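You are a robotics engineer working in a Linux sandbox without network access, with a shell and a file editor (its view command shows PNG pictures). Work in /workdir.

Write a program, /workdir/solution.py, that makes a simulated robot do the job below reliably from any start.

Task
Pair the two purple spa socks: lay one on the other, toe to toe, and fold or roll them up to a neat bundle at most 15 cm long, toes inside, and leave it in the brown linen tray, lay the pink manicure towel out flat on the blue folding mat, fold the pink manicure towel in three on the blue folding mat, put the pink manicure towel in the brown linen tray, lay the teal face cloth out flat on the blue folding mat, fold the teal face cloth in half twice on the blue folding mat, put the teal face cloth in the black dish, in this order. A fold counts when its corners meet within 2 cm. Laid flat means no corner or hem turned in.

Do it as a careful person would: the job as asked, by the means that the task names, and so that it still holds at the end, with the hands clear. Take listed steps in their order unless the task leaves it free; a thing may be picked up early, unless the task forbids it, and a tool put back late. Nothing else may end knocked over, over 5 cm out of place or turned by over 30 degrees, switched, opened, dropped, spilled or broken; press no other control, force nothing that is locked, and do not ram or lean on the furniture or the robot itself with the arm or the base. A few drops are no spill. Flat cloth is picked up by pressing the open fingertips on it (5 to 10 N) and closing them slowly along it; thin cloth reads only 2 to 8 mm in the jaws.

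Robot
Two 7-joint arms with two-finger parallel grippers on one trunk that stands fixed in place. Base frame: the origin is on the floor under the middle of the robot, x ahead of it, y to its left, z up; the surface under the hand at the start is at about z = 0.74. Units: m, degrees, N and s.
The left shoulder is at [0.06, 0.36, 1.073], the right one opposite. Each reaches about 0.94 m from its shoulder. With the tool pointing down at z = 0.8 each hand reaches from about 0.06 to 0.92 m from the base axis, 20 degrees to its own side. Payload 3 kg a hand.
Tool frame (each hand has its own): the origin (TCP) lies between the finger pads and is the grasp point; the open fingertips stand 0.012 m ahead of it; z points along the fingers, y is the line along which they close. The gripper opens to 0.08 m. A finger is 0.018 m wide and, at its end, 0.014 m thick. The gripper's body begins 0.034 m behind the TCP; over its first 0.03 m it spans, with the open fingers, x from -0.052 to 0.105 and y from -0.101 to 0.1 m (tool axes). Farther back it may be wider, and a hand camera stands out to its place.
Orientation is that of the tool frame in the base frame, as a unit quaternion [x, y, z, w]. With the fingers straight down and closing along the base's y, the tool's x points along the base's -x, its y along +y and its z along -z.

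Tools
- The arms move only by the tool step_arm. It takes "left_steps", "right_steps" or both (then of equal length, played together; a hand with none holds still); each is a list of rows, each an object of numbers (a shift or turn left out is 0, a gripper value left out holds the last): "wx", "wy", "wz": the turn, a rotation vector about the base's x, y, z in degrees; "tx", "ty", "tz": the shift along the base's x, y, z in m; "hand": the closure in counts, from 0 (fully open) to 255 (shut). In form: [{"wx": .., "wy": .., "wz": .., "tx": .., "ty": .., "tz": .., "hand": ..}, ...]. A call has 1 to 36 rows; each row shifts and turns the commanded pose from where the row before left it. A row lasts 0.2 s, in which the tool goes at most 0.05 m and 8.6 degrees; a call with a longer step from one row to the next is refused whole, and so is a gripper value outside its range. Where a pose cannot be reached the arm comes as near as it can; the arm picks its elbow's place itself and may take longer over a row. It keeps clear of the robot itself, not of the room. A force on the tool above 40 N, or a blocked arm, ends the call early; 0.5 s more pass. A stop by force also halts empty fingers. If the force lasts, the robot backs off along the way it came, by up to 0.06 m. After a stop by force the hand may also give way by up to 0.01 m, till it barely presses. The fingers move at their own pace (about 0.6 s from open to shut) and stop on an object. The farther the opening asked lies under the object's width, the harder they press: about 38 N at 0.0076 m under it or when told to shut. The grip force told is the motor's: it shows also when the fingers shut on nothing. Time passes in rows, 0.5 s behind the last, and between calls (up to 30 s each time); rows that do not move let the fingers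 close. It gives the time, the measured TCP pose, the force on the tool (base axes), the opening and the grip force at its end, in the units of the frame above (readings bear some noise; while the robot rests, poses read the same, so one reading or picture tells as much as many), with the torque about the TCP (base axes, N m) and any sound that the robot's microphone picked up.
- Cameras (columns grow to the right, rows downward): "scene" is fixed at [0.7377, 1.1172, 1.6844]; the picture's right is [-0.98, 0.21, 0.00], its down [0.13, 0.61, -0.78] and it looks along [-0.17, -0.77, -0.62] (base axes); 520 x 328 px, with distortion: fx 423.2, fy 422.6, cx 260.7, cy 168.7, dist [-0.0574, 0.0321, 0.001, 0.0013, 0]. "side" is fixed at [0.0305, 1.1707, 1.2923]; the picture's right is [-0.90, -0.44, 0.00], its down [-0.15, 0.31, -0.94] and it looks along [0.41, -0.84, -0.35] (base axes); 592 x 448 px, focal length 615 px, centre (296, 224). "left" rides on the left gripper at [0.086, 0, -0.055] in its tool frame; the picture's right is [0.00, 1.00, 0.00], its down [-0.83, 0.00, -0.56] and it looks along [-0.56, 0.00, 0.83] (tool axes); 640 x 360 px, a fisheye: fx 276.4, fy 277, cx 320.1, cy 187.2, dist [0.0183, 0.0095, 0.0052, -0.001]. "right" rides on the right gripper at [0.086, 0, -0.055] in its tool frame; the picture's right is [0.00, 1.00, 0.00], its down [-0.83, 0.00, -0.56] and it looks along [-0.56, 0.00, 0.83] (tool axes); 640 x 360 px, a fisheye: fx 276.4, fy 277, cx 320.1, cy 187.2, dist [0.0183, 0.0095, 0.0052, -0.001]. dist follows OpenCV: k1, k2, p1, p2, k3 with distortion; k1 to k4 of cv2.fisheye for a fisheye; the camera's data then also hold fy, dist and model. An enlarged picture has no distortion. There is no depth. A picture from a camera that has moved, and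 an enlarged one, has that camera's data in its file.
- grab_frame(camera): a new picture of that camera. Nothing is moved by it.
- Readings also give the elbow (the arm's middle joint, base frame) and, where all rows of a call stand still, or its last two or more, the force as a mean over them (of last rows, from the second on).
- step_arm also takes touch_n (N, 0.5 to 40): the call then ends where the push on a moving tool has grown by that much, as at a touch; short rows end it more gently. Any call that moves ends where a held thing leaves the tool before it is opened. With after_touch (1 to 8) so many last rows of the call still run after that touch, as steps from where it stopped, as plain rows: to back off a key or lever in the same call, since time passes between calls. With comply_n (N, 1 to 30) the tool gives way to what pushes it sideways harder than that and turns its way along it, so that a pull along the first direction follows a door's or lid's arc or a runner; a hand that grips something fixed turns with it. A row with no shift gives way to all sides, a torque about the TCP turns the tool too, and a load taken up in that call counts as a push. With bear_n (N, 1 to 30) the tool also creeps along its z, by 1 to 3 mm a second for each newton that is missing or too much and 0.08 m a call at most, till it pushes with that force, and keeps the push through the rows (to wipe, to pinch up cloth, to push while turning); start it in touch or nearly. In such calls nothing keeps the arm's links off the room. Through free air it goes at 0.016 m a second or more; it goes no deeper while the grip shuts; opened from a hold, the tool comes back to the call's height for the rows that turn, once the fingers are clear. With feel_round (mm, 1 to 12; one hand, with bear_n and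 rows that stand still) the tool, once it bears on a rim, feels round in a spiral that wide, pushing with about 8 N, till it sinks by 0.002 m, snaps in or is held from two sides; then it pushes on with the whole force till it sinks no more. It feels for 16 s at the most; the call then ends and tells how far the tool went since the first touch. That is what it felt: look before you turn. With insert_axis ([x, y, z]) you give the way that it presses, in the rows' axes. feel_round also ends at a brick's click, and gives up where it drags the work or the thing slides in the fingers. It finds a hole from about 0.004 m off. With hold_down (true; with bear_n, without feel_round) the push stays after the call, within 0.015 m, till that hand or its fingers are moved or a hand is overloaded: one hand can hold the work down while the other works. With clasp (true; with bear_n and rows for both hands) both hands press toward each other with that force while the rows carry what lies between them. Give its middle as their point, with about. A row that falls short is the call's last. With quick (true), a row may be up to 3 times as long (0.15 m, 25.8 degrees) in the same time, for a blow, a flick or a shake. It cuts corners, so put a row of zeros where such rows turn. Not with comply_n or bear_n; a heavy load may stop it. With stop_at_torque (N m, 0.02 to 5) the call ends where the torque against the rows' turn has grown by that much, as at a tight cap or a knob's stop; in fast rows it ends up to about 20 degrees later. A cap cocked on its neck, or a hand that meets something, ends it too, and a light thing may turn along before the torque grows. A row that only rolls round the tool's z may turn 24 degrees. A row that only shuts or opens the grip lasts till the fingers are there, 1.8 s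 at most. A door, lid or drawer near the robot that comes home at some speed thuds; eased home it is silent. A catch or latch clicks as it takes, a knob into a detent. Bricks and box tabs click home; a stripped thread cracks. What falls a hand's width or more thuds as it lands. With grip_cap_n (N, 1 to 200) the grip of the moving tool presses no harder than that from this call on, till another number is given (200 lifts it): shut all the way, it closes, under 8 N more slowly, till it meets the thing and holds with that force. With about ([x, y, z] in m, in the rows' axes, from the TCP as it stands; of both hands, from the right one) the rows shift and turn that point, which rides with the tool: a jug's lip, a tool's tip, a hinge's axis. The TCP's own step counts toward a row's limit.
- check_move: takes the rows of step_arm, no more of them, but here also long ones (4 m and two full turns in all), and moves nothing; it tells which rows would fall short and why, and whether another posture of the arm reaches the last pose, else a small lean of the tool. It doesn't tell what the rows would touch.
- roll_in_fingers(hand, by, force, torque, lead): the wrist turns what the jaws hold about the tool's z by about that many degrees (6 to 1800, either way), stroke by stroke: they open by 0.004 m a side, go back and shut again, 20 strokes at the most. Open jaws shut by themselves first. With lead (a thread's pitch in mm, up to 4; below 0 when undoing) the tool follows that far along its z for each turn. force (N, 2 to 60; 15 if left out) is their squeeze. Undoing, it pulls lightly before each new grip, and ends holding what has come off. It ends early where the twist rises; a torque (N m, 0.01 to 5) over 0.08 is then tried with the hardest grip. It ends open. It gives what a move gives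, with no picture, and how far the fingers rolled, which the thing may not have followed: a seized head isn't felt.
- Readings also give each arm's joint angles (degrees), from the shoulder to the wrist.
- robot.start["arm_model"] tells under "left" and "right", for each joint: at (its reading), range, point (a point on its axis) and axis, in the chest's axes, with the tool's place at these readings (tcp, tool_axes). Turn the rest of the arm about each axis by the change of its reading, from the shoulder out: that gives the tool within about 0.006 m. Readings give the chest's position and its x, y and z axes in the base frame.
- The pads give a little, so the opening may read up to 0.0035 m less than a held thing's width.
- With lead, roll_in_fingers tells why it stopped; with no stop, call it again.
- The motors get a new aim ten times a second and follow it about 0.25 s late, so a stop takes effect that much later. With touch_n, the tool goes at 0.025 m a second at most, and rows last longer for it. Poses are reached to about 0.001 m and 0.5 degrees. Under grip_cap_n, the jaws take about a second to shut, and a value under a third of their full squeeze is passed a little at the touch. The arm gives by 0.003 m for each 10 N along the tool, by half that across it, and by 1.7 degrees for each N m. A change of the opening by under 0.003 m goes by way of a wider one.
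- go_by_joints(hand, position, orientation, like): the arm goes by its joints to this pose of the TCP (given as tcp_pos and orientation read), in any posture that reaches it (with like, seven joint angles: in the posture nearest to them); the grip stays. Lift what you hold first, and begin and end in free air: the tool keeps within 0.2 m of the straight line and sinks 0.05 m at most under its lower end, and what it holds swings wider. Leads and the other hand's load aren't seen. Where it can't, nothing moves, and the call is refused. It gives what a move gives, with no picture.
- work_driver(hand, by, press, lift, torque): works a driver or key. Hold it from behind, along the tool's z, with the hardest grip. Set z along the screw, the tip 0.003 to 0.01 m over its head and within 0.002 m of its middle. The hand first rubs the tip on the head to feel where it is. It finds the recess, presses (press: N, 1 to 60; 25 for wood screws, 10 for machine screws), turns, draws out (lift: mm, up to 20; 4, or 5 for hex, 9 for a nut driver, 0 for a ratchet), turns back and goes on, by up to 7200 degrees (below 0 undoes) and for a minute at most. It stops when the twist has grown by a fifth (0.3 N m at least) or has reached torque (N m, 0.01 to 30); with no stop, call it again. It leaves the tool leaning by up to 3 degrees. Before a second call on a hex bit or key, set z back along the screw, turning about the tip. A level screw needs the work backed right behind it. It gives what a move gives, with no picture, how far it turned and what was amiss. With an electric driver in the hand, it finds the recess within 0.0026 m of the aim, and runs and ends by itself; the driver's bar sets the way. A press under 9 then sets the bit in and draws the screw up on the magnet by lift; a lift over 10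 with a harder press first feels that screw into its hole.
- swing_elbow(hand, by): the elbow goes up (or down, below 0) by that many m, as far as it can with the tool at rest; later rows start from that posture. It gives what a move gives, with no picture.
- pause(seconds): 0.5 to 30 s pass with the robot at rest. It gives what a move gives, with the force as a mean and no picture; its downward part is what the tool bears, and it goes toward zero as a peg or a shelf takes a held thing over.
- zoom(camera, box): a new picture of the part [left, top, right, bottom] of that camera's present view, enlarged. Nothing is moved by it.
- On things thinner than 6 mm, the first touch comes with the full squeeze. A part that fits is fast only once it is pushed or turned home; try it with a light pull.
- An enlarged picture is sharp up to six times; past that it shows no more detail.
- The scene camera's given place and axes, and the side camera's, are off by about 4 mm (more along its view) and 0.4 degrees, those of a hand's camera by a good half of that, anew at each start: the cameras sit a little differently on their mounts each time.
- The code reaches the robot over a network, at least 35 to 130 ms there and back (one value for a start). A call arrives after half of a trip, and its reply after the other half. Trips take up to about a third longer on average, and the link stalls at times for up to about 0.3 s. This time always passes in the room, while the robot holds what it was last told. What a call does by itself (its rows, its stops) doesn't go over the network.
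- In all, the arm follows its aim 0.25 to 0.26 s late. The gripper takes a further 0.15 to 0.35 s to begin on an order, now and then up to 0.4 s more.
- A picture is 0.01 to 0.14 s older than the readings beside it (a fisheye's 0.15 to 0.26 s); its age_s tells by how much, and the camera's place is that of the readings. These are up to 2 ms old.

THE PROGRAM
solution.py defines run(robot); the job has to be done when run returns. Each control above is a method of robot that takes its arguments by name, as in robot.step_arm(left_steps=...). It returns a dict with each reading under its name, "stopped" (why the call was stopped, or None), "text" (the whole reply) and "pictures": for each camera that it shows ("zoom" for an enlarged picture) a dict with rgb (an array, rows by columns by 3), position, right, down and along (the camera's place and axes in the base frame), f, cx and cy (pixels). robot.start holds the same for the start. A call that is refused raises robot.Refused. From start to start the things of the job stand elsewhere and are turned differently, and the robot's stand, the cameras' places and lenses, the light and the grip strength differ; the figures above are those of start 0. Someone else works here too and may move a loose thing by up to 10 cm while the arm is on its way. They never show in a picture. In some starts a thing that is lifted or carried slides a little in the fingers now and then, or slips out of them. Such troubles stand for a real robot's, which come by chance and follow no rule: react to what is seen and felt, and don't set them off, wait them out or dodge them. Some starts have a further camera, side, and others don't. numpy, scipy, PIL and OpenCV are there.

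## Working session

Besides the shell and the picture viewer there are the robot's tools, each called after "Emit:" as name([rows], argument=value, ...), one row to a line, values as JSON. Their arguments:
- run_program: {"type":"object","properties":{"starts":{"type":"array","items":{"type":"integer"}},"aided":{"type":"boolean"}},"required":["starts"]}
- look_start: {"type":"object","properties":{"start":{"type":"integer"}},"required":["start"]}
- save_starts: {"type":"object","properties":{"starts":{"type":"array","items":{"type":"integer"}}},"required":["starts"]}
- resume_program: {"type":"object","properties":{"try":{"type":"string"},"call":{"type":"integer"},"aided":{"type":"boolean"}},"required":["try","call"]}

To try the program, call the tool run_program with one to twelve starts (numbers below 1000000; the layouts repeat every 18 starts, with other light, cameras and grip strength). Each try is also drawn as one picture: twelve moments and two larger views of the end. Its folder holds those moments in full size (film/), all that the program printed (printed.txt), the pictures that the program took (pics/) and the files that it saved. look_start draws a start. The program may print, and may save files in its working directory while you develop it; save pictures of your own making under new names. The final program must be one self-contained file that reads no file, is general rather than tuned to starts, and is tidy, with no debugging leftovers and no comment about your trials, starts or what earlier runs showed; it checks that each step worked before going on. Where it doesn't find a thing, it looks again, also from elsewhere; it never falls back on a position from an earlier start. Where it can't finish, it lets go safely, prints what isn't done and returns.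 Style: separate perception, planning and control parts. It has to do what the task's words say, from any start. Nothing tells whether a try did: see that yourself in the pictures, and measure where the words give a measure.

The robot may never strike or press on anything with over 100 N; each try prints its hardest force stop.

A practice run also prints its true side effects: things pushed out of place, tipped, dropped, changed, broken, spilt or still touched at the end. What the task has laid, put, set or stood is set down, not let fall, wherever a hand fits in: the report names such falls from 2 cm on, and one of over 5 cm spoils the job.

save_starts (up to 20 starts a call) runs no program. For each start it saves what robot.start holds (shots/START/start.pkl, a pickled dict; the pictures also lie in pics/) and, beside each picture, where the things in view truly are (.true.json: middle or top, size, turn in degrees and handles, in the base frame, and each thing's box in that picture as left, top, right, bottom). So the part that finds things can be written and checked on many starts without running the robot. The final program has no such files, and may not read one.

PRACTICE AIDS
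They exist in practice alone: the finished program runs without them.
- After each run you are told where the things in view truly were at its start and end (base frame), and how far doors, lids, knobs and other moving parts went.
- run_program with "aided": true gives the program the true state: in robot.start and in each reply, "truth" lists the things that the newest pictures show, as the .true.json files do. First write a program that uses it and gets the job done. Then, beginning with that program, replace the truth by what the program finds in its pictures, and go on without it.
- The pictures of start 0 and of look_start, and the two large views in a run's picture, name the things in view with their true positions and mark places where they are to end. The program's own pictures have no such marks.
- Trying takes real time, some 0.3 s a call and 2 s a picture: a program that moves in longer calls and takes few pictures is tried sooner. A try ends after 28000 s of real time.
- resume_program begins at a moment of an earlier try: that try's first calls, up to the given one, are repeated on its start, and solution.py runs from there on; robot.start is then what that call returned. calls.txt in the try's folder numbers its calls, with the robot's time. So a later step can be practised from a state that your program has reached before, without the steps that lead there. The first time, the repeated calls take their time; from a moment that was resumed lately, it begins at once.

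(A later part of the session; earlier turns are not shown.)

View /workdir/v/a.png

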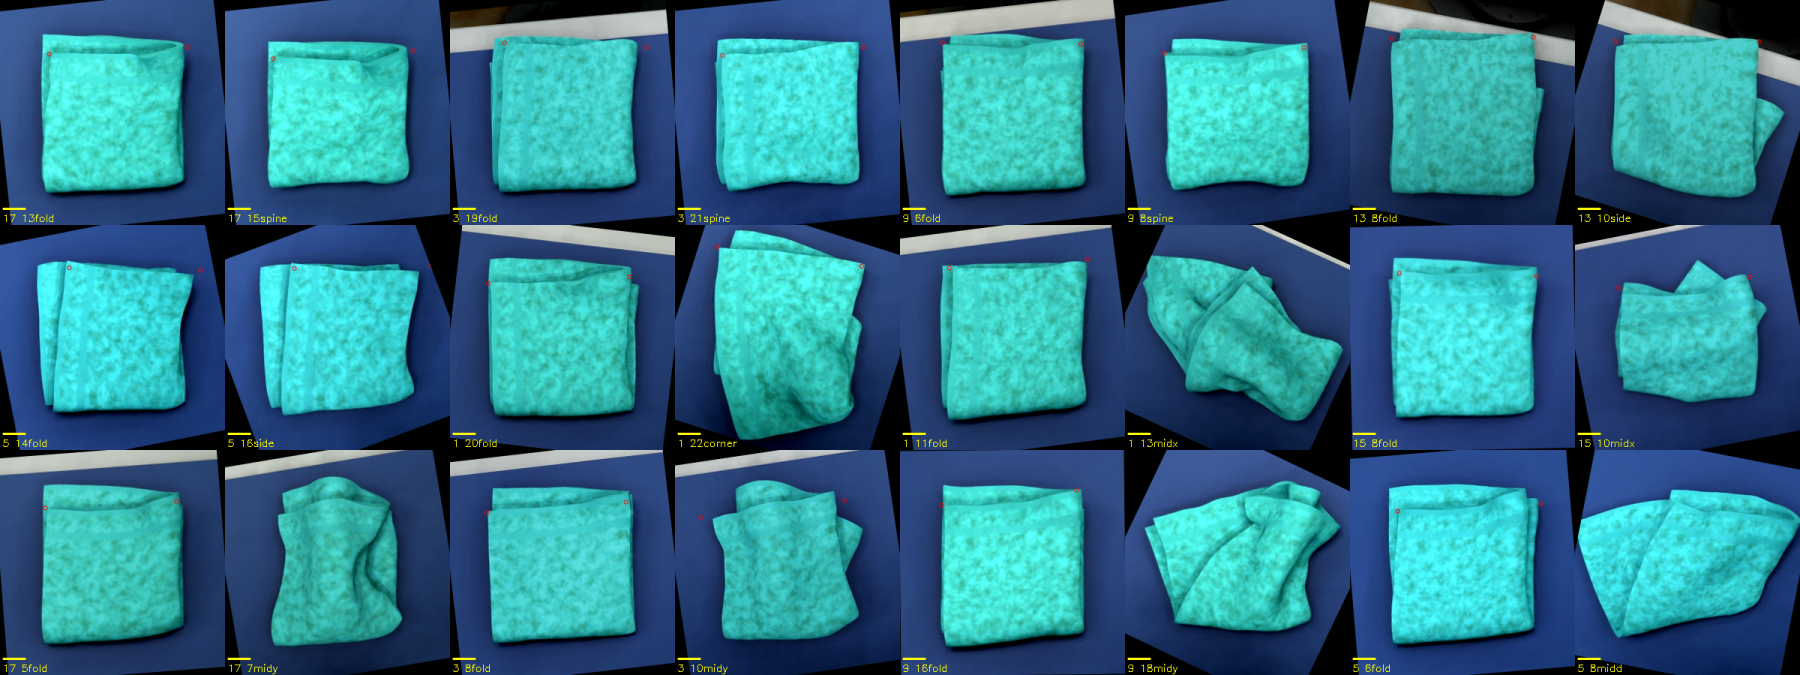

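```bash
cd /workdir/dev; wc -l p*.py devlib.py r13.py; cat p0_head.py devlib.py; cat build.sh r13.py
```

```text
   66 p0_head.py
  578 p1_perception.py
  440 p2_planning.py
  356 p3_control.py
  458 p4_job.py
   57 devlib.py
   41 r13.py
 1996 total
"""Pairs and bundles two socks, and flattens, folds and stows a towel and a face cloth.

The file has four parts: perception (pictures to shapes on the table), planning (shapes to
grips and paths), control (grips and paths to robot calls) and the job that ties them together.
Lengths are in metres and angles in degrees, in the base frame.
"""
from contextlib import suppress
from dataclasses import dataclass, replace
from functools import cached_property

import cv2
import numpy as np
from scipy.spatial.transform import Rotation

cv2.setNumThreads(1)

HANDS = ("left", "right")
SIDE = {"left": 1.0, "right": -1.0}
OTHER = {"left": "right", "right": "left"}
SHOULDER = {"left": np.array([0.06, 0.36, 1.073]), "right": np.array([0.06, -0.36, 1.073])}
X, Y = np.array([1.0, 0.0]), np.array([0.0, 1.0])
TABLE_Z = 0.74
MAT_Z = 0.743
FINGERTIP = 0.012           # how far the fingertips stand ahead of the TCP
FULL_OPENING = 0.08
CAMERA_IN_TOOL = np.array([0.086, 0.0, -0.055])
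CAMERA_AXES_IN_TOOL = np.array([[0.0, 1.0, 0.0], [-0.8274, 0.0, -0.5617], [-0.5617, 0.0, 0.8274]])


def unit(v):
    v = np.asarray(v, float)
    return v / (np.linalg.norm(v) + 1e-12)


def dist(a, b):
    return float(np.linalg.norm(np.asarray(a, float) - np.asarray(b, float)))


def heading(v):
    return float(np.degrees(np.arctan2(v[1], v[0])))


def direction(angle):
    return np.array([np.cos(np.radians(angle)), np.sin(np.radians(angle))])


def perp(v):
    return np.array([-v[1], v[0]])


def turned(v, angle):
    return v * np.cos(np.radians(angle)) + perp(v) * np.sin(np.radians(angle))


def cross(a, b):
    return a[..., 0] * b[..., 1] - a[..., 1] * b[..., 0]


def wrap(angle, middle=0.0, period=360.0):
    return (angle - middle + period / 2) % period - period / 2 + middle


def at(xy, z):
    return np.array([xy[0], xy[1], z], float)


import os, time, pickle, traceback
_D={'n':0,'arms':None,'t0':time.time()}
def note(*a):
    ar=_D['arms']
    with open('log.txt','a') as f:
        print('[%.0f|%.0fs]'%(ar.state['clock'] if ar else 0,time.time()-_D['t0']),*a,file=f)
def keep(tag,rgb):
    _D['n']+=1; cv2.imwrite('m%03d_%s.png'%(_D['n'],tag),np.ascontiguousarray(rgb[...,::-1])); note('pic',_D['n'],tag)
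def dump(tag,obj):
    _D['d']=_D.get('d',0)+1; _D['lastd']=_D['d']
    pickle.dump(obj,open('d%03d_%s.pkl'%(_D['d'],tag),'wb'))
def startno():
    import re
    return int(re.findall(r'start(\d+)',os.getcwd())[-1])
def spy(cam,P,rad,tag=None):
    ar=_D['arms']; P=np.array(P,float)
    if cam not in _D: _D[cam]=ar.robot.grab_frame(camera=cam)['pictures'][cam]
    c=_D[cam]; u,v=project(c,P); a=c['f']*rad/dist(P,c['position']); H,W=c['rgb'].shape[:2]
    try: keep(tag or cam,ar.robot.zoom(camera=cam,box=[int(max(0,u-a)),int(max(0,v-a)),int(min(W,u+a)),int(min(H,v+a))])['pictures']['zoom']['rgb'])
    except Exception as e: note('spy failed',e)
def truth(name):
    return [t for t in (_D['arms'].state.get('truth') or []) if name in t['name']]
np.set_printoptions(precision=4,suppress=True,linewidth=200)
def heat(h,lo,hi):
    im=cv2.applyColorMap(np.uint8(np.clip((np.nan_to_num(h,nan=lo)-lo)/(hi-lo),0,1)*255),cv2.COLORMAP_TURBO)[...,::-1].copy(); im[np.isnan(h)]=0; return im
def draw_cloth(cloth,corners=(),marks=()):
    im=cloth.rgb.copy(); g=cloth.shape.grid
    for c in corners:
        p=tuple(int(v) for v in g.to_cell(c.point)); cv2.circle(im,p,3,(255,255,0),1)
        cv2.putText(im,'%d/%d/%d'%(100*c.likeness,c.angle,1000*(c.height-MAT_Z)),(p[0]-25,p[1]-6),0,0.42,(255,255,255),1)
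    for m in marks: cv2.circle(im,tuple(int(v) for v in g.to_cell(m[:2])),7,(0,255,0),2)
    h=cv2.resize(heat(cloth.heights,0.74,0.78),None,fx=1/3,fy=1/3,interpolation=cv2.INTER_AREA); im[:h.shape[0],:h.shape[1]][h.any(2)]=h[h.any(2)]
    return im
def ticket():
    import fcntl
    with open('/workdir/dev/ticket','r+') as f:
        fcntl.flock(f,fcntl.LOCK_EX); n=int(f.read() or 0); f.seek(0); f.write(str(n+1)); return n
V={}
def trace(arms):
    with open('trace.txt','a') as f:
        print('%.1f'%arms.state['clock'],*['%s %s lean %.2f %s'%(h[0],arms.pose(h).as_vector().round(2).tolist(),arms.elbow_lean(h),[round(j) for j in arms.state[h+'_joint angles']]) for h in HANDS],file=f)
def true_corners(thing):
    return [np.array(t['corners']) for t in (_D.get('truth') or []) if t['name'][:12]==thing.name[:12] and 'corners' in t]
def report(thing,cloths):
    c=cloths[0]; im=draw_cloth(c); T=true_corners(thing)
    if not T and 'truth' in _D['arms'].robot.start:
        _D['truth']=_D['arms'].robot.grab_frame(camera=nearer_hand(c.shape.centre+Y*0.22)).get('truth'); T=true_corners(thing); note('truth by wide')
    for k,C in enumerate(T):
        for i,p in enumerate(C):
            q=c.eye[:2]+(p[:2]-c.eye[:2])*(c.eye[2]-c.z)/(c.eye[2]-p[2]); cv2.circle(im,tuple(int(v) for v in c.shape.grid.to_cell(q)),3,[(255,255,0),(255,0,0),(0,0,255),(255,255,255)][i if len(T)==1 else 3*k],-1)
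    keep(thing.colour+'_'+_D.pop('tag','look'),im); _D['T']=T; note('dump',_D['lastd'])
    note('TRUE',thing.colour,[C.round(4).tolist() for C in T])
def tag(t): _D['tag']=t
def spread_of(C):
    C=np.array(C)[:,:2]; return round(float(np.linalg.norm(C[:,None]-C[None],axis=2).max()),4)


#!/bin/bash
cd /workdir/dev; cat p0_head.py devlib.py p1_perception.py p2_planning.py p3_control.py $(ls p4_job.py 2>/dev/null) "$@" > ../solution.py; python3 -m py_compile ../solution.py && date
_w=Task.watch
def _watch(self):
    if self.arms.state['clock']>V.get('cap',900): raise Unfinished('time cap')
    return _w(self)
Task.watch=_watch
_adj=LinenTask.adjust_flap
def _adjust(self,before,fold):
    probes=V.get('probes') or []
    if probes:
        goals=fold.goals(before); off=np.array(probes.pop(0))*1e-3; B=np.c_[-fold.way,perp(fold.way)]
        e0=self.weave.flap_ends(self.cloths[0],fold.way,1/fold.layers,goals); o0=self.cloths[0].outline.facing(fold.way)
        if e0 is not None:
            note('FIRST',self.folds.index(fold),((e0-goals)@B*1000).round().tolist())
            pulls,turn=fold.nudges(e0,e0+B@off); self.rub(pulls,V.get('nudge',2.0),turn); tag('probed'); self.watch()
            e1=self.weave.flap_ends(self.cloths[0],fold.way,1/fold.layers,goals); o1=self.cloths[0].outline.facing(fold.way)
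            note('PROBE',self.folds.index(fold),V.get('nudge',2.0),'asked',off*1000,'ends',None if e1 is None else ((e1-e0)@B*1000).round().tolist(),'outline',((o1-o0)@B*1000).round().tolist())
    return _adj(self,before,fold)
LinenTask.adjust_flap=_adjust
_tf=LinenTask.turn_flap
def _turn(self,outline,fold):
    V['spy']=V.get('spying') and fold.layers==2
    _tf(self,outline,fold); V['spy']=0
LinenTask.turn_flap=_turn
_run=run
def face_trial(robot,k):
    arms=Arms(robot); eyes=Eyes(robot,arms); eyes.find_mat()
    V.update(tol=0.04,cap=800,spying=1)
    for cycle in range(2):
        t=LinenTask(arms,eyes,FACE_CLOTH,FACE_CLOTH_FOLDS,FACE_CLOTH_TOW)
        V['bite2']=(0.06,0.045)[(k+cycle)%2]; V['nudge']=(2.0,1.0,3.5)[(k+cycle)%3]
        P=[(12,0),(-12,0),(0,12),(0,-12)]; V['probes']=[P[(k+2*cycle)%4],P[(k+2*cycle+1)%4]]
        note('CYCLE',cycle,dict(V)); t.perform(); note('RESULT done',_D['T'])
        if arms.state['clock']>480: break
    arms.withdraw()
def run(robot):
    s=startno(); FACE=[1,3,5,9,13,15,17]
    try:
        if s in FACE: face_trial(robot,FACE.index(s))
        else: V.update(cap=900,tol=0.025); _run(robot)
    except Exception: note(traceback.format_exc())
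    note('END')
```

```bash
cd /workdir/dev; sed -n 1,520p p1_perception.py
```

```text
# ======================================================================== perception

# Hue range, least saturation and least brightness of each coloured thing.
COLOURS = {
    "purple": (243, 305, 0.18, 0.10),
    "pink": (312, 372, 0.14, 0.20),
    "teal": (155, 196, 0.36, 0.08),
    "blue": (208, 236, 0.27, 0.12),
    "brown": (13, 33, 0.24, 0.12),
}


def project(picture, points):
    """Pixel columns and rows at which a picture shows base-frame points."""
    d = points - picture["position"]
    x, y, z = d @ picture["right"], d @ picture["down"], d @ picture["along"]
    k = picture.get("dist")
    if picture.get("model") == "fisheye":
        r = np.hypot(x, y) + 1e-9
        t = np.arctan2(r, z)
        t2 = t * t
        scale = t * (1 + t2 * (k[0] + t2 * (k[1] + t2 * (k[2] + t2 * k[3])))) / r
        u, v = x * scale, y * scale
    else:
        z = np.maximum(z, 1e-3)
        u, v = x / z, y / z
        if k is not None:
            r2 = u * u + v * v
            scale = 1 + r2 * (k[0] + r2 * (k[1] + r2 * k[4]))
            u, v = (u * scale + 2 * k[2] * u * v + k[3] * (r2 + 2 * u * u),
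                    v * scale + k[2] * (r2 + 2 * v * v) + 2 * k[3] * u * v)
    return u * picture["f"] + picture["cx"], v * picture.get("fy", picture["f"]) + picture["cy"]


def clear_of_fingers(picture, points, wide_open):
    """Which points a hand's camera sees above its fingers, and between them if they are wide open."""
    d = points - picture["position"]
    x, y, z = d @ picture["right"], d @ picture["down"], d @ picture["along"]
    return (z > 0.3 * np.abs(x)) & ((y < 0.24 * z) | (wide_open & (np.abs(x) < 0.3 * z) & (y < 0.6 * z)))


class Grid:
    """A map of part of the table: rows run along x and columns along y."""

    def __init__(self, middle, half, cell):
        self.cell = cell
        self.origin = np.asarray(middle, float)[:2] - half
        self.shape = tuple(int(n) for n in np.round(2 * np.ones(2) * half / cell))

    def points(self, z):
        rows, cols = np.indices(self.shape, dtype=np.float32)
        return np.dstack([self.origin[0] + rows * self.cell, self.origin[1] + cols * self.cell, z + 0 * rows])

    def to_world(self, col_row):
        return np.asarray(col_row, float)[..., ::-1] * self.cell + self.origin

    def to_cell(self, xy):
        return ((np.asarray(xy, float) - self.origin) / self.cell)[..., ::-1]

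    def sample(self, layer, xy):
        cells = np.round(self.to_cell(xy)).astype(int)
        return layer[np.clip(cells[..., 1], 0, self.shape[0] - 1), np.clip(cells[..., 0], 0, self.shape[1] - 1)]

    def mark(self, xy):
        """A mask of the cells in which these points lie."""
        cols, rows = np.round(self.to_cell(xy)).astype(int).T
        inside = (rows >= 0) & (rows < self.shape[0]) & (cols >= 0) & (cols < self.shape[1])
        mask = np.zeros(self.shape, np.uint8)
        mask[rows[inside], cols[inside]] = 1
        return mask


def rectify(picture, grid, z, wide_open=True):
    """The picture laid onto the grid at height z, and the cells that it shows."""
    points = grid.points(z)
    u, v = project(picture, points)
    rows, cols = picture["rgb"].shape[:2]
    seen = (u >= 0) & (u <= cols - 1) & (v >= 0) & (v <= rows - 1) & clear_of_fingers(picture, points, wide_open)
    rgb = cv2.remap(picture["rgb"], u.astype(np.float32), v.astype(np.float32), cv2.INTER_LINEAR)
    return rgb, seen


def colour_mask(rgb, colour, darkest=0.55):
    hue, sat, val = cv2.split(cv2.cvtColor(cv2.GaussianBlur(rgb, (3, 3), 0).astype(np.float32) / 255,
                                           cv2.COLOR_RGB2HSV))
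    if colour == "black":
        surround = cv2.morphologyEx(cv2.blur(val, (5, 5)), cv2.MORPH_CLOSE, np.ones((91, 91), np.uint8))
        return (val < darkest * surround) & (sat * val < 0.075)
    low, high, least_sat, least_val = COLOURS[colour]
    mask = ((hue - low) % 360 <= high - low) & (sat >= least_sat) & (val >= least_val)
    if colour == "pink":    # in glare it is nearly white
        mask |= ((hue - 285) % 360 <= 77) & (sat >= 0.035) & (val >= 0.8)
    return mask


def disc(radius):
    return cv2.getStructuringElement(cv2.MORPH_ELLIPSE, (2 * radius + 1, 2 * radius + 1))


def blobs(mask, grid, least_area):
    """Filled connected parts of a mask, the largest first."""
    mask = cv2.morphologyEx(mask.astype(np.uint8), cv2.MORPH_OPEN, disc(1))
    mask = cv2.morphologyEx(mask, cv2.MORPH_CLOSE, disc(1))
    contours = cv2.findContours(mask, cv2.RETR_EXTERNAL, cv2.CHAIN_APPROX_NONE)[0]
    shapes = [Shape(grid, c) for c in contours if cv2.contourArea(c) * grid.cell ** 2 >= least_area]
    return sorted(shapes, key=lambda shape: -shape.area)


class Shape:
    """The outline of a thing seen from above, with its tightest rectangle."""

    def __init__(self, grid, contour):
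        self.grid = grid
        self.mask = cv2.drawContours(np.zeros(grid.shape, np.uint8), [contour], -1, 1, -1)
        moments = cv2.moments(contour)
        self.area = moments["m00"] * grid.cell ** 2
        self.middle = grid.to_world([moments["m10"] / moments["m00"], moments["m01"] / moments["m00"]])
        outline = grid.to_world(contour[:, 0])
        if cross(outline, np.roll(outline, -1, 0)).sum() < 0:
            outline = outline[::-1]
        self.outline = resample(outline, 0.001)
        self.box = grid.to_world(cv2.boxPoints(cv2.minAreaRect(contour)))
        a, b = self.box[1] - self.box[0], self.box[2] - self.box[1]
        a, b = sorted((a, b), key=lambda side: -np.linalg.norm(side))
        self.length, self.width, self.axis = np.linalg.norm(a) + grid.cell, np.linalg.norm(b) + grid.cell, unit(a)
        self.centre = self.box.mean(0)

    @property
    def points(self):
        return self.grid.to_world(np.argwhere(self.mask)[:, ::-1])

    @property
    def diameter(self):
        tips = self.outline[::3]
        return float(np.linalg.norm(tips[:, None] - tips[None], axis=2).max())

    def side_towards(self, way):
        """The outward direction of the rectangle's side that faces that way, and its distance from the centre."""
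        sides = [(sign * axis, size / 2) for axis, size in ((self.axis, self.length), (perp(self.axis), self.width))
                 for sign in (1, -1)]
        return max(sides, key=lambda side: side[0] @ way)

    def clearance(self, points):
        """How far inside the rectangle the outermost of these points lies; below 0 it sticks out."""
        offsets = np.abs((np.atleast_2d(points) - self.centre) @ np.c_[self.axis, perp(self.axis)])
        return float((np.array([self.length, self.width]) / 2 - offsets).min())


def resample(loop, step):
    """A closed line smoothed a little and cut into equal steps."""
    loop = sum(np.roll(loop, k, 0) for k in (-1, 0, 1)) / 3
    loop = np.vstack([loop, loop[:1]])
    run = np.r_[0, np.cumsum(np.linalg.norm(np.diff(loop, axis=0), axis=1))]
    s = np.arange(0, run[-1], step)
    return np.c_[np.interp(s, run, loop[:, 0]), np.interp(s, run, loop[:, 1])]


@dataclass(frozen=True)
class Thing:
    """A thing of the job. One that keeps its form has its outline at z; sizes are as it lies flat."""
    name: str
    colour: str
    length: float
    width: float
    z: float = MAT_Z + 0.004
    rigid: bool = False

    @property
    def area(self):
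        return self.length * self.width

    @property
    def diagonal(self):
        return float(np.hypot(self.length, self.width))


MAT = Thing("blue folding mat", "blue", 0.48, 0.34, MAT_Z, True)
TRAY = Thing("brown linen tray", "brown", 0.32, 0.29, TABLE_Z + 0.03, True)
DISH = Thing("black dish", "black", 0.20, 0.20, TABLE_Z + 0.025, True)
SOCKS = Thing("purple spa socks", "purple", 0.38, 0.08, TABLE_Z + 0.003)
TOWEL = Thing("pink manicure towel", "pink", 0.38, 0.26)
FACE_CLOTH = Thing("teal face cloth", "teal", 0.26, 0.26)
THINGS = (MAT, TRAY, DISH, SOCKS, TOWEL, FACE_CLOTH)
TABLE_MAP = Grid((0.63, 0.0), np.array([0.45, 0.81]), 0.003)
TABLE_HALF_WIDTH = 0.66


def is_whole(shape, seen):
    """Whether a shape keeps off the edge of what the picture shows."""
    return not (shape.mask > cv2.erode(seen.astype(np.uint8), disc(2), borderValue=0)).any()


def on_table(grid, mat):
    """The cells of a grid that lie on the table with the mat."""
    if mat is None:
        return np.ones(grid.shape, bool)
    offsets = grid.points(0)[..., :2] - mat.centre
    return (offsets[..., 0] > -mat.width / 2 - 0.022) & (np.abs(offsets[..., 1]) < TABLE_HALF_WIDTH)


def find_thing(picture, thing, mat):
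    """The shapes of a thing in a wide picture, the likeliest first."""
    rgb, seen = rectify(picture, TABLE_MAP, thing.z)
    allowed = seen & on_table(TABLE_MAP, None if thing is MAT else mat)
    if not thing.rigid:
        return blobs(colour_mask(rgb, thing.colour) & allowed, TABLE_MAP, 0.003)
    found = []
    for darkest in (0.45, 0.55, 0.66) if thing.colour == "black" else (None,):
        for rough in blobs(colour_mask(rgb, thing.colour, darkest) & allowed, TABLE_MAP, 0.02):
            for shape in blobs(cv2.morphologyEx(rough.mask, cv2.MORPH_OPEN, disc(6)), TABLE_MAP, 0.02):
                misfit = max(abs(shape.length / thing.length - 1), abs(shape.width / thing.width - 1))
                if misfit < 0.2 and shape.area > 0.6 * shape.length * shape.width and is_whole(shape, seen):
                    found.append((misfit, shape))
    return [shape for _, shape in sorted(found, key=lambda pair: pair[0])]


def displacement(picture, thing, points, mat):
    """How far a thing has moved from the points that it took up, by a picture that shows part of it."""
    grid, most = Grid(points.mean(0), 0.36, 0.003), 40
    rgb, seen = rectify(picture, grid, thing.z, wide_open=False)
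    for other in THINGS:
        if other is not thing and not other.rigid:
            seen &= ~colour_mask(rgb, other.colour)
    evidence = np.where(colour_mask(rgb, thing.colour), 1, -1) * (seen & on_table(grid, mat))
    eye = picture["position"]
    shown = eye[:2] + (points[:, :2] - eye[:2]) * (eye[2] - thing.z) / np.maximum(eye[2] - points[:, 2:], 0.02)
    expected = cv2.morphologyEx(grid.mark(shown), cv2.MORPH_CLOSE, disc(3))
    fits = cv2.matchTemplate(np.pad(evidence, most).astype(np.float32), expected.astype(np.float32), cv2.TM_CCORR)
    shifts = (np.moveaxis(np.indices(fits.shape), 0, -1) - most) * grid.cell
    gains = (fits - fits[most, most]) * grid.cell ** 2 - 0.02 * np.linalg.norm(shifts, axis=2)
    best = np.unravel_index(gains.argmax(), gains.shape)
    if thing.rigid or np.linalg.norm(shifts[best]) > 0.015: note("displacement", thing.colour, shifts[best], "gain %.1f" % (gains[best] * 1e4))  # DEV
    return shifts[best] if gains[best] > 0.002 and np.linalg.norm(shifts[best]) > 0.025 else np.zeros(2)


def camera_offset(pictures, grid):
    """By how much a hand's camera stands lower than it is said to, told by the ends of the mat
    as seen from two places."""
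    middles = []
    for picture in pictures:
        rgb = rectify(picture, grid, MAT_Z)[0].astype(float)
        third = len(rgb) // 3
        slope = np.diff((rgb[third:-third, :, 2] - rgb[third:-third, :, 0]).mean(0))
        across = (np.arange(len(slope)) - len(slope) / 2) * grid.cell
        ends = [np.where(np.abs(across + sign * MAT.length / 2) < 0.02, sign * slope, 0) for sign in (1, -1)]
        if min(end.max() for end in ends) < 3:
            return 0.0
        middles.append(np.mean([np.average(across, weights=np.maximum(end - 0.3 * end.max(), 0)) for end in ends]))
    first, second = (picture["position"] for picture in pictures)
    if abs(first[1] - second[1]) < 0.05:
        return 0.0
    parallax = (middles[1] - middles[0]) / (first[1] - second[1])
    return float(np.clip(parallax * (first[2] - MAT_Z), -0.015, 0.015))


def grain(rgb, mask):
    """The fine pattern of the cloth inside the mask, free of its outline and of the lighting."""
    weight = cv2.erode(mask.astype(np.uint8), disc(1)).astype(np.float32)
    light = np.log(rgb.astype(np.float32).sum(2) + 30)
    fine, coarse = (cv2.GaussianBlur(light * weight, (0, 0), s) / (cv2.GaussianBlur(weight, (0, 0), s) + 1e-4)
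                    for s in (0.7, 3.0))
    return np.tanh((fine - coarse) / 0.04) * weight


class Cloth:
    """A cloth seen from two places: its outline, and how high its top lies at each point."""

    def __init__(self, shape, rgb, eye, z, heights, whole):
        self.shape, self.rgb, self.eye, self.z, self.heights, self.whole = shape, rgb, eye, z, heights, whole

    def height_near(self, xy, radius=0.008):
        col, row = np.round(self.shape.grid.to_cell(xy)).astype(int)
        n = int(radius / self.shape.grid.cell)
        patch = self.heights[max(row - n, 0):row + n + 1, max(col - n, 0):col + n + 1]
        return float(np.nanmedian(patch)) if np.isfinite(patch).any() else self.z

    def true_place(self, xy, z):
        """Where a point of the map really is if it lies at height z."""
        return self.eye[:2] + (xy - self.eye[:2]) * (self.eye[2] - z) / (self.eye[2] - self.z)

    def level(self, percent):
        """The height under which that share of the cloth's top lies."""
        known = self.heights[np.isfinite(self.heights)]
        return float(np.percentile(known, percent)) if known.size else self.z

    @property
    def ridge(self):
        return self.level(97) - self.level(25)

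    @property
    def is_measured(self):
        """Whether the two views agreed on most of the cloth."""
        return np.isfinite(self.heights).sum() > 0.5 * self.shape.mask.sum()

    @cached_property
    def outline(self):
        """The four sides that follow the cloth best, at the height of its edge."""
        outline = fit_outline(self.shape)
        sharp = [corner.on_map for corner in find_corners(self) if corner.likeness > 0.4]
        corners = np.array([next((point for point in sharp if dist(point, corner) < 0.012), corner) for corner in outline.corners])
        return Outline(self.true_place(corners, max(self.level(30) - 0.004, self.z)), outline.stray)

    @property
    def surface(self):
        """The points of the cloth's top, in space."""
        heights = np.nan_to_num(self.heights, nan=self.level(50)).astype(np.float32)
        heights = cv2.medianBlur(heights, 5)[self.shape.mask > 0][:, None]
        return np.c_[self.true_place(self.shape.points, heights), heights]


def stereo_heights(grid, z, eyes, patterns, levels):
    """For each cell of the first view, the level at which the second view agrees with it best."""
    def blur(a):
        return cv2.GaussianBlur(a, (0, 0), 3.0)

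    costs = []
    for level in levels:
        first, second = ((eye[2] - level) / (eye[2] - z) for eye in eyes)
        a, b = (grid.to_cell(eye[:2]) for eye in eyes)
        shift = b + (a * (1 - first) - b) / second
        warp = np.float32([[first / second, 0, shift[0]], [0, first / second, shift[1]]])
        moved = cv2.warpAffine(patterns[1], warp, grid.shape[::-1], flags=cv2.INTER_LINEAR | cv2.WARP_INVERSE_MAP)
        costs.append(blur((patterns[0] - moved) ** 2) / (blur(patterns[0] ** 2 + moved ** 2) + 1e-4))
    costs = np.array(costs)
    best = np.clip(costs.argmin(0), 1, len(levels) - 2)
    below, here, above = (np.take_along_axis(costs, (best + k)[None], 0)[0] for k in (-1, 0, 1))
    between = np.clip(0.5 * (below - above) / (below + above - 2 * here + 1e-6), -1, 1)
    return np.where(here < 0.45, levels[best] + between * (levels[1] - levels[0]), np.nan)


def see_cloths(pictures, grid, z, colour):
    """The cloths of that colour in two pictures, the largest first."""
    views = [rectify(picture, grid, z) for picture in pictures]
    masks = [colour_mask(rgb, colour) & seen for rgb, seen in views]
    eyes = [picture["position"] for picture in pictures]
    patterns = [grain(rgb, mask) for (rgb, _), mask in zip(views, masks)]
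    heights = stereo_heights(grid, z, eyes, patterns, np.arange(TABLE_Z - 0.008, TABLE_Z + 0.08, 0.002))
    return [Cloth(shape, views[0][0], eyes[0], z, np.where(shape.mask, heights, np.nan), is_whole(shape, views[0][1]))
            for shape in blobs(masks[0], grid, 0.002)]


@dataclass
class Corner:
    """A point of the outline that may be a corner of the cloth."""
    point: np.ndarray
    on_map: np.ndarray
    edges: tuple        # unit vectors along the outline, ahead and behind
    angle: float
    height: float
    likeness: float     # 0 to 1: square, sharp, straight-edged and lying low

    @property
    def inward(self):
        return unit(self.edges[0] + self.edges[1])


def fit_line(points):
    middle = points.mean(0)
    _, spread, axes = np.linalg.svd(points - middle, full_matrices=False)
    along = axes[0] * np.sign(axes[0] @ (points[-1] - points[0]))
    return middle, along, spread[1] / np.sqrt(len(points))


def meet(p, u, q, v):
    return p + u * cross(q - p, v) / cross(u, v)


def turn_between(a, b):
    return np.degrees(np.arctan2(cross(a, b), (a * b).sum(-1)))


def find_corners(cloth):
    """The jutting points of a cloth's outline, rated by how much they look like its corners."""
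    outline = cloth.shape.outline
    count = len(outline)
    angles = turn_between(np.roll(outline, -14, 0) - outline, np.roll(outline, 14, 0) - outline) % 360
    corners, taken = [], []
    for i in np.argsort(angles):
        if angles[i] > 140:
            break
        if any(min(abs(i - j), count - abs(i - j)) < 18 for j in taken):
            continue
        taken.append(i)
        (p, u, bend_u), (q, v, bend_v) = (fit_line(outline[(i + sign * np.arange(4, 24)) % count]) for sign in (1, -1))
        angle = turn_between(u, v) % 360
        if not 5 < angle < 160:
            continue
        tip = meet(p, u, q, v)
        blunt = np.linalg.norm(outline - tip, axis=1).min()
        point = tip if blunt < 0.004 else outline[i]
        height = cloth.height_near(point + 0.014 * unit(u + v))
        doubt = (((angle - 93) / 14) ** 2 + (max(0, blunt - 0.0012) / 0.0015) ** 2
                 + ((bend_u + bend_v) / 0.0012) ** 2 + min(2.0, (max(0, height - MAT_Z - 0.009) / 0.010) ** 2))
        corners.append(Corner(cloth.true_place(point, height), point, (u, v), angle, height, float(np.exp(-doubt / 2))))
    return corners


@dataclass
class Outline:
    """A four-sided cloth: its corners in turn, and how far the outline strays from them."""
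    corners: np.ndarray
    stray: float

    @property
    def sides(self):
        return np.linalg.norm(np.roll(self.corners, -1, 0) - self.corners, axis=1)

    @property
    def middle(self):
        return self.corners.mean(0)

    def facing(self, way):
        """The corners, beginning with the two that end the side which faces that way."""
        outward = (self.corners + np.roll(self.corners, -1, 0)) / 2 - self.middle
        return np.roll(self.corners, -int(np.argmax([unit(o) @ way for o in outward])), 0)


def gap_to_side(points, a, b):
    share = np.clip((points - a) @ (b - a) / ((b - a) @ (b - a)), 0, 1)
    return np.linalg.norm(points - a - share[:, None] * (b - a), axis=1), share


def fit_outline(shape):
    """The four straight sides that follow a shape's outline best."""
    points = shape.outline
    corners = shape.box if cross(shape.box[1] - shape.box[0], shape.box[2] - shape.box[1]) > 0 else shape.box[::-1]
    for _ in range(3):
        gaps, shares = map(np.array, zip(*(gap_to_side(points, corners[i], corners[(i + 1) % 4]) for i in range(4))))
        lines = []
        for i in range(4):
            own = points[(gaps.argmin(0) == i) & (np.abs(shares[i] - 0.5) < 0.44)]
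            if len(own) < 20:
                return Outline(corners, 1.0)
            lines.append(fit_line(own)[:2])
        if any(abs(cross(lines[i - 1][1], lines[i][1])) < 0.5 for i in range(4)):
            return Outline(corners, 1.0)
        corners = np.array([meet(*lines[i - 1], *lines[i]) for i in range(4)])
    missing = max(np.linalg.norm(points - corner, axis=1).min() for corner in corners)
    return Outline(corners, float(max(gaps.min(0).max(), 0.7 * missing)))


def is_flat(cloth, linen):
    """Whether a cloth lies spread to its full size, with no ridge and no corner or hem turned in."""
    outline = cloth.outline
    sharp = [corner.on_map for corner in find_corners(cloth) if corner.likeness > 0.15]
    note("flat?", "%.3f" % (cloth.shape.area / linen.length / linen.width), outline.sides.round(3), "stray %.4f ridge %.4f" % (outline.stray, cloth.level(97) - cloth.level(25)), "base %.4f" % cloth.level(25), [int(100 * c.likeness) for c in find_corners(cloth)])  # DEV
    return (cloth.shape.area > 0.96 * linen.area and outline.stray < 0.0105 and cloth.ridge < 0.008
            and all(any(dist(corner, point) < 0.015 for point in sharp) for corner in outline.corners))


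def lies_square(shape, linen, mat):
    """Whether a cloth's sides, and its length if it has one, run like those of the mat."""
    return (shape.side_towards(mat.axis)[0] @ mat.axis > 0.95
            and (linen.length == linen.width or abs(shape.axis @ mat.axis) > 0.9))


class Weave:
    """The pattern of a cloth as it lay flat. It shows mirrored on a flap that is turned over,
    which tells where the flap's corners lie even if no edge shows."""

    PATCH = 21      # half the side of the patch that is looked for, in cells
    INSETS = ((0.027, 0.027), (0.03, 0.048), (0.05, 0.03), (0.09, 0.035))

    def __init__(self, cloth):
        self.grid, self.outline, self.pattern = cloth.shape.grid, cloth.outline, grain(cloth.rgb, cloth.shape.mask)

    def flap_ends(self, cloth, way, share, guesses):
        """Where the ends of that share of the hem which faced that way lie now, or None if they don't show."""
        a, b = self.outline.facing(way)[:2]
        along, now_along = unit(b - a), unit(guesses[1] - guesses[0])
        mirror = np.c_[now_along, -perp(now_along)] @ np.array([along, perp(along)])
        ends = []
        for end, sign, guess in zip((a, a + (b - a) * share), (1, -1), guesses):
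            found = (self._find(cloth, end, sign * along * aside + perp(along) * deep, mirror, guess) for aside, deep in self.INSETS)
            ends.append(next((place for place in found if place is not None), None))
        return None if any(end is None for end in ends) else np.array(ends)

    def _find(self, cloth, point, inset, mirror, guess):
        """Where a point of the flat cloth lies now, told by the patch that far inside it."""
        grid, n = cloth.shape.grid, self.PATCH
        pattern, expected = grain(cloth.rgb, cloth.shape.mask), guess + mirror @ inset
        scale = (cloth.eye[2] - cloth.z) / (cloth.eye[2] - cloth.height_near(expected, 0.02))
        offsets = (np.moveaxis(np.indices((2 * n + 1, 2 * n + 1)), 0, -1) - n) * grid.cell
        possible = ((np.linalg.norm(grid.points(0)[..., :2] - expected, axis=2) < 0.06)
                    & (cv2.blur(cloth.shape.mask.astype(np.float32), (2 * n, 2 * n)) > 0.8))[n:-n, n:-n]
        matches = []
        for angle in range(-15, 16, 3):
            warp = scale * np.c_[turned(mirror[:, 0], angle), turned(mirror[:, 1], angle)]
            cells = self.grid.to_cell(point + inset + offsets @ np.linalg.inv(warp).T).astype(np.float32)
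            patch = cv2.remap(self.pattern, cells[..., 0], cells[..., 1], cv2.INTER_LINEAR)
            _, score, _, cell = cv2.minMaxLoc(cv2.matchTemplate(pattern, patch, cv2.TM_CCOEFF_NORMED) * possible)
            matches.append((score, grid.to_world(np.add(cell, n)), warp))
        score, place, warp = max(matches, key=lambda match: match[0])
        note("  weave %.2f" % score)  # DEV
        return cloth.true_place(place - warp @ inset, cloth.height_near(place, 0.015)) if score > 0.45 else None


@dataclass
class Sock:
    """A sock lying stretched out: three points of its middle line."""
    toe: np.ndarray
    heel: np.ndarray
    cuff: np.ndarray
    shape: Shape

    @property
    def foot(self):
        return unit(self.toe - self.heel)

    @property
    def leg(self):
        return unit(self.cuff - self.heel)

    @property
    def bend(self):
        """Which way the sock bends, +1 or -1; it changes when the sock is turned over."""
        return np.sign(cross(self.foot, self.leg))

    @property
    def heel_side(self):
```

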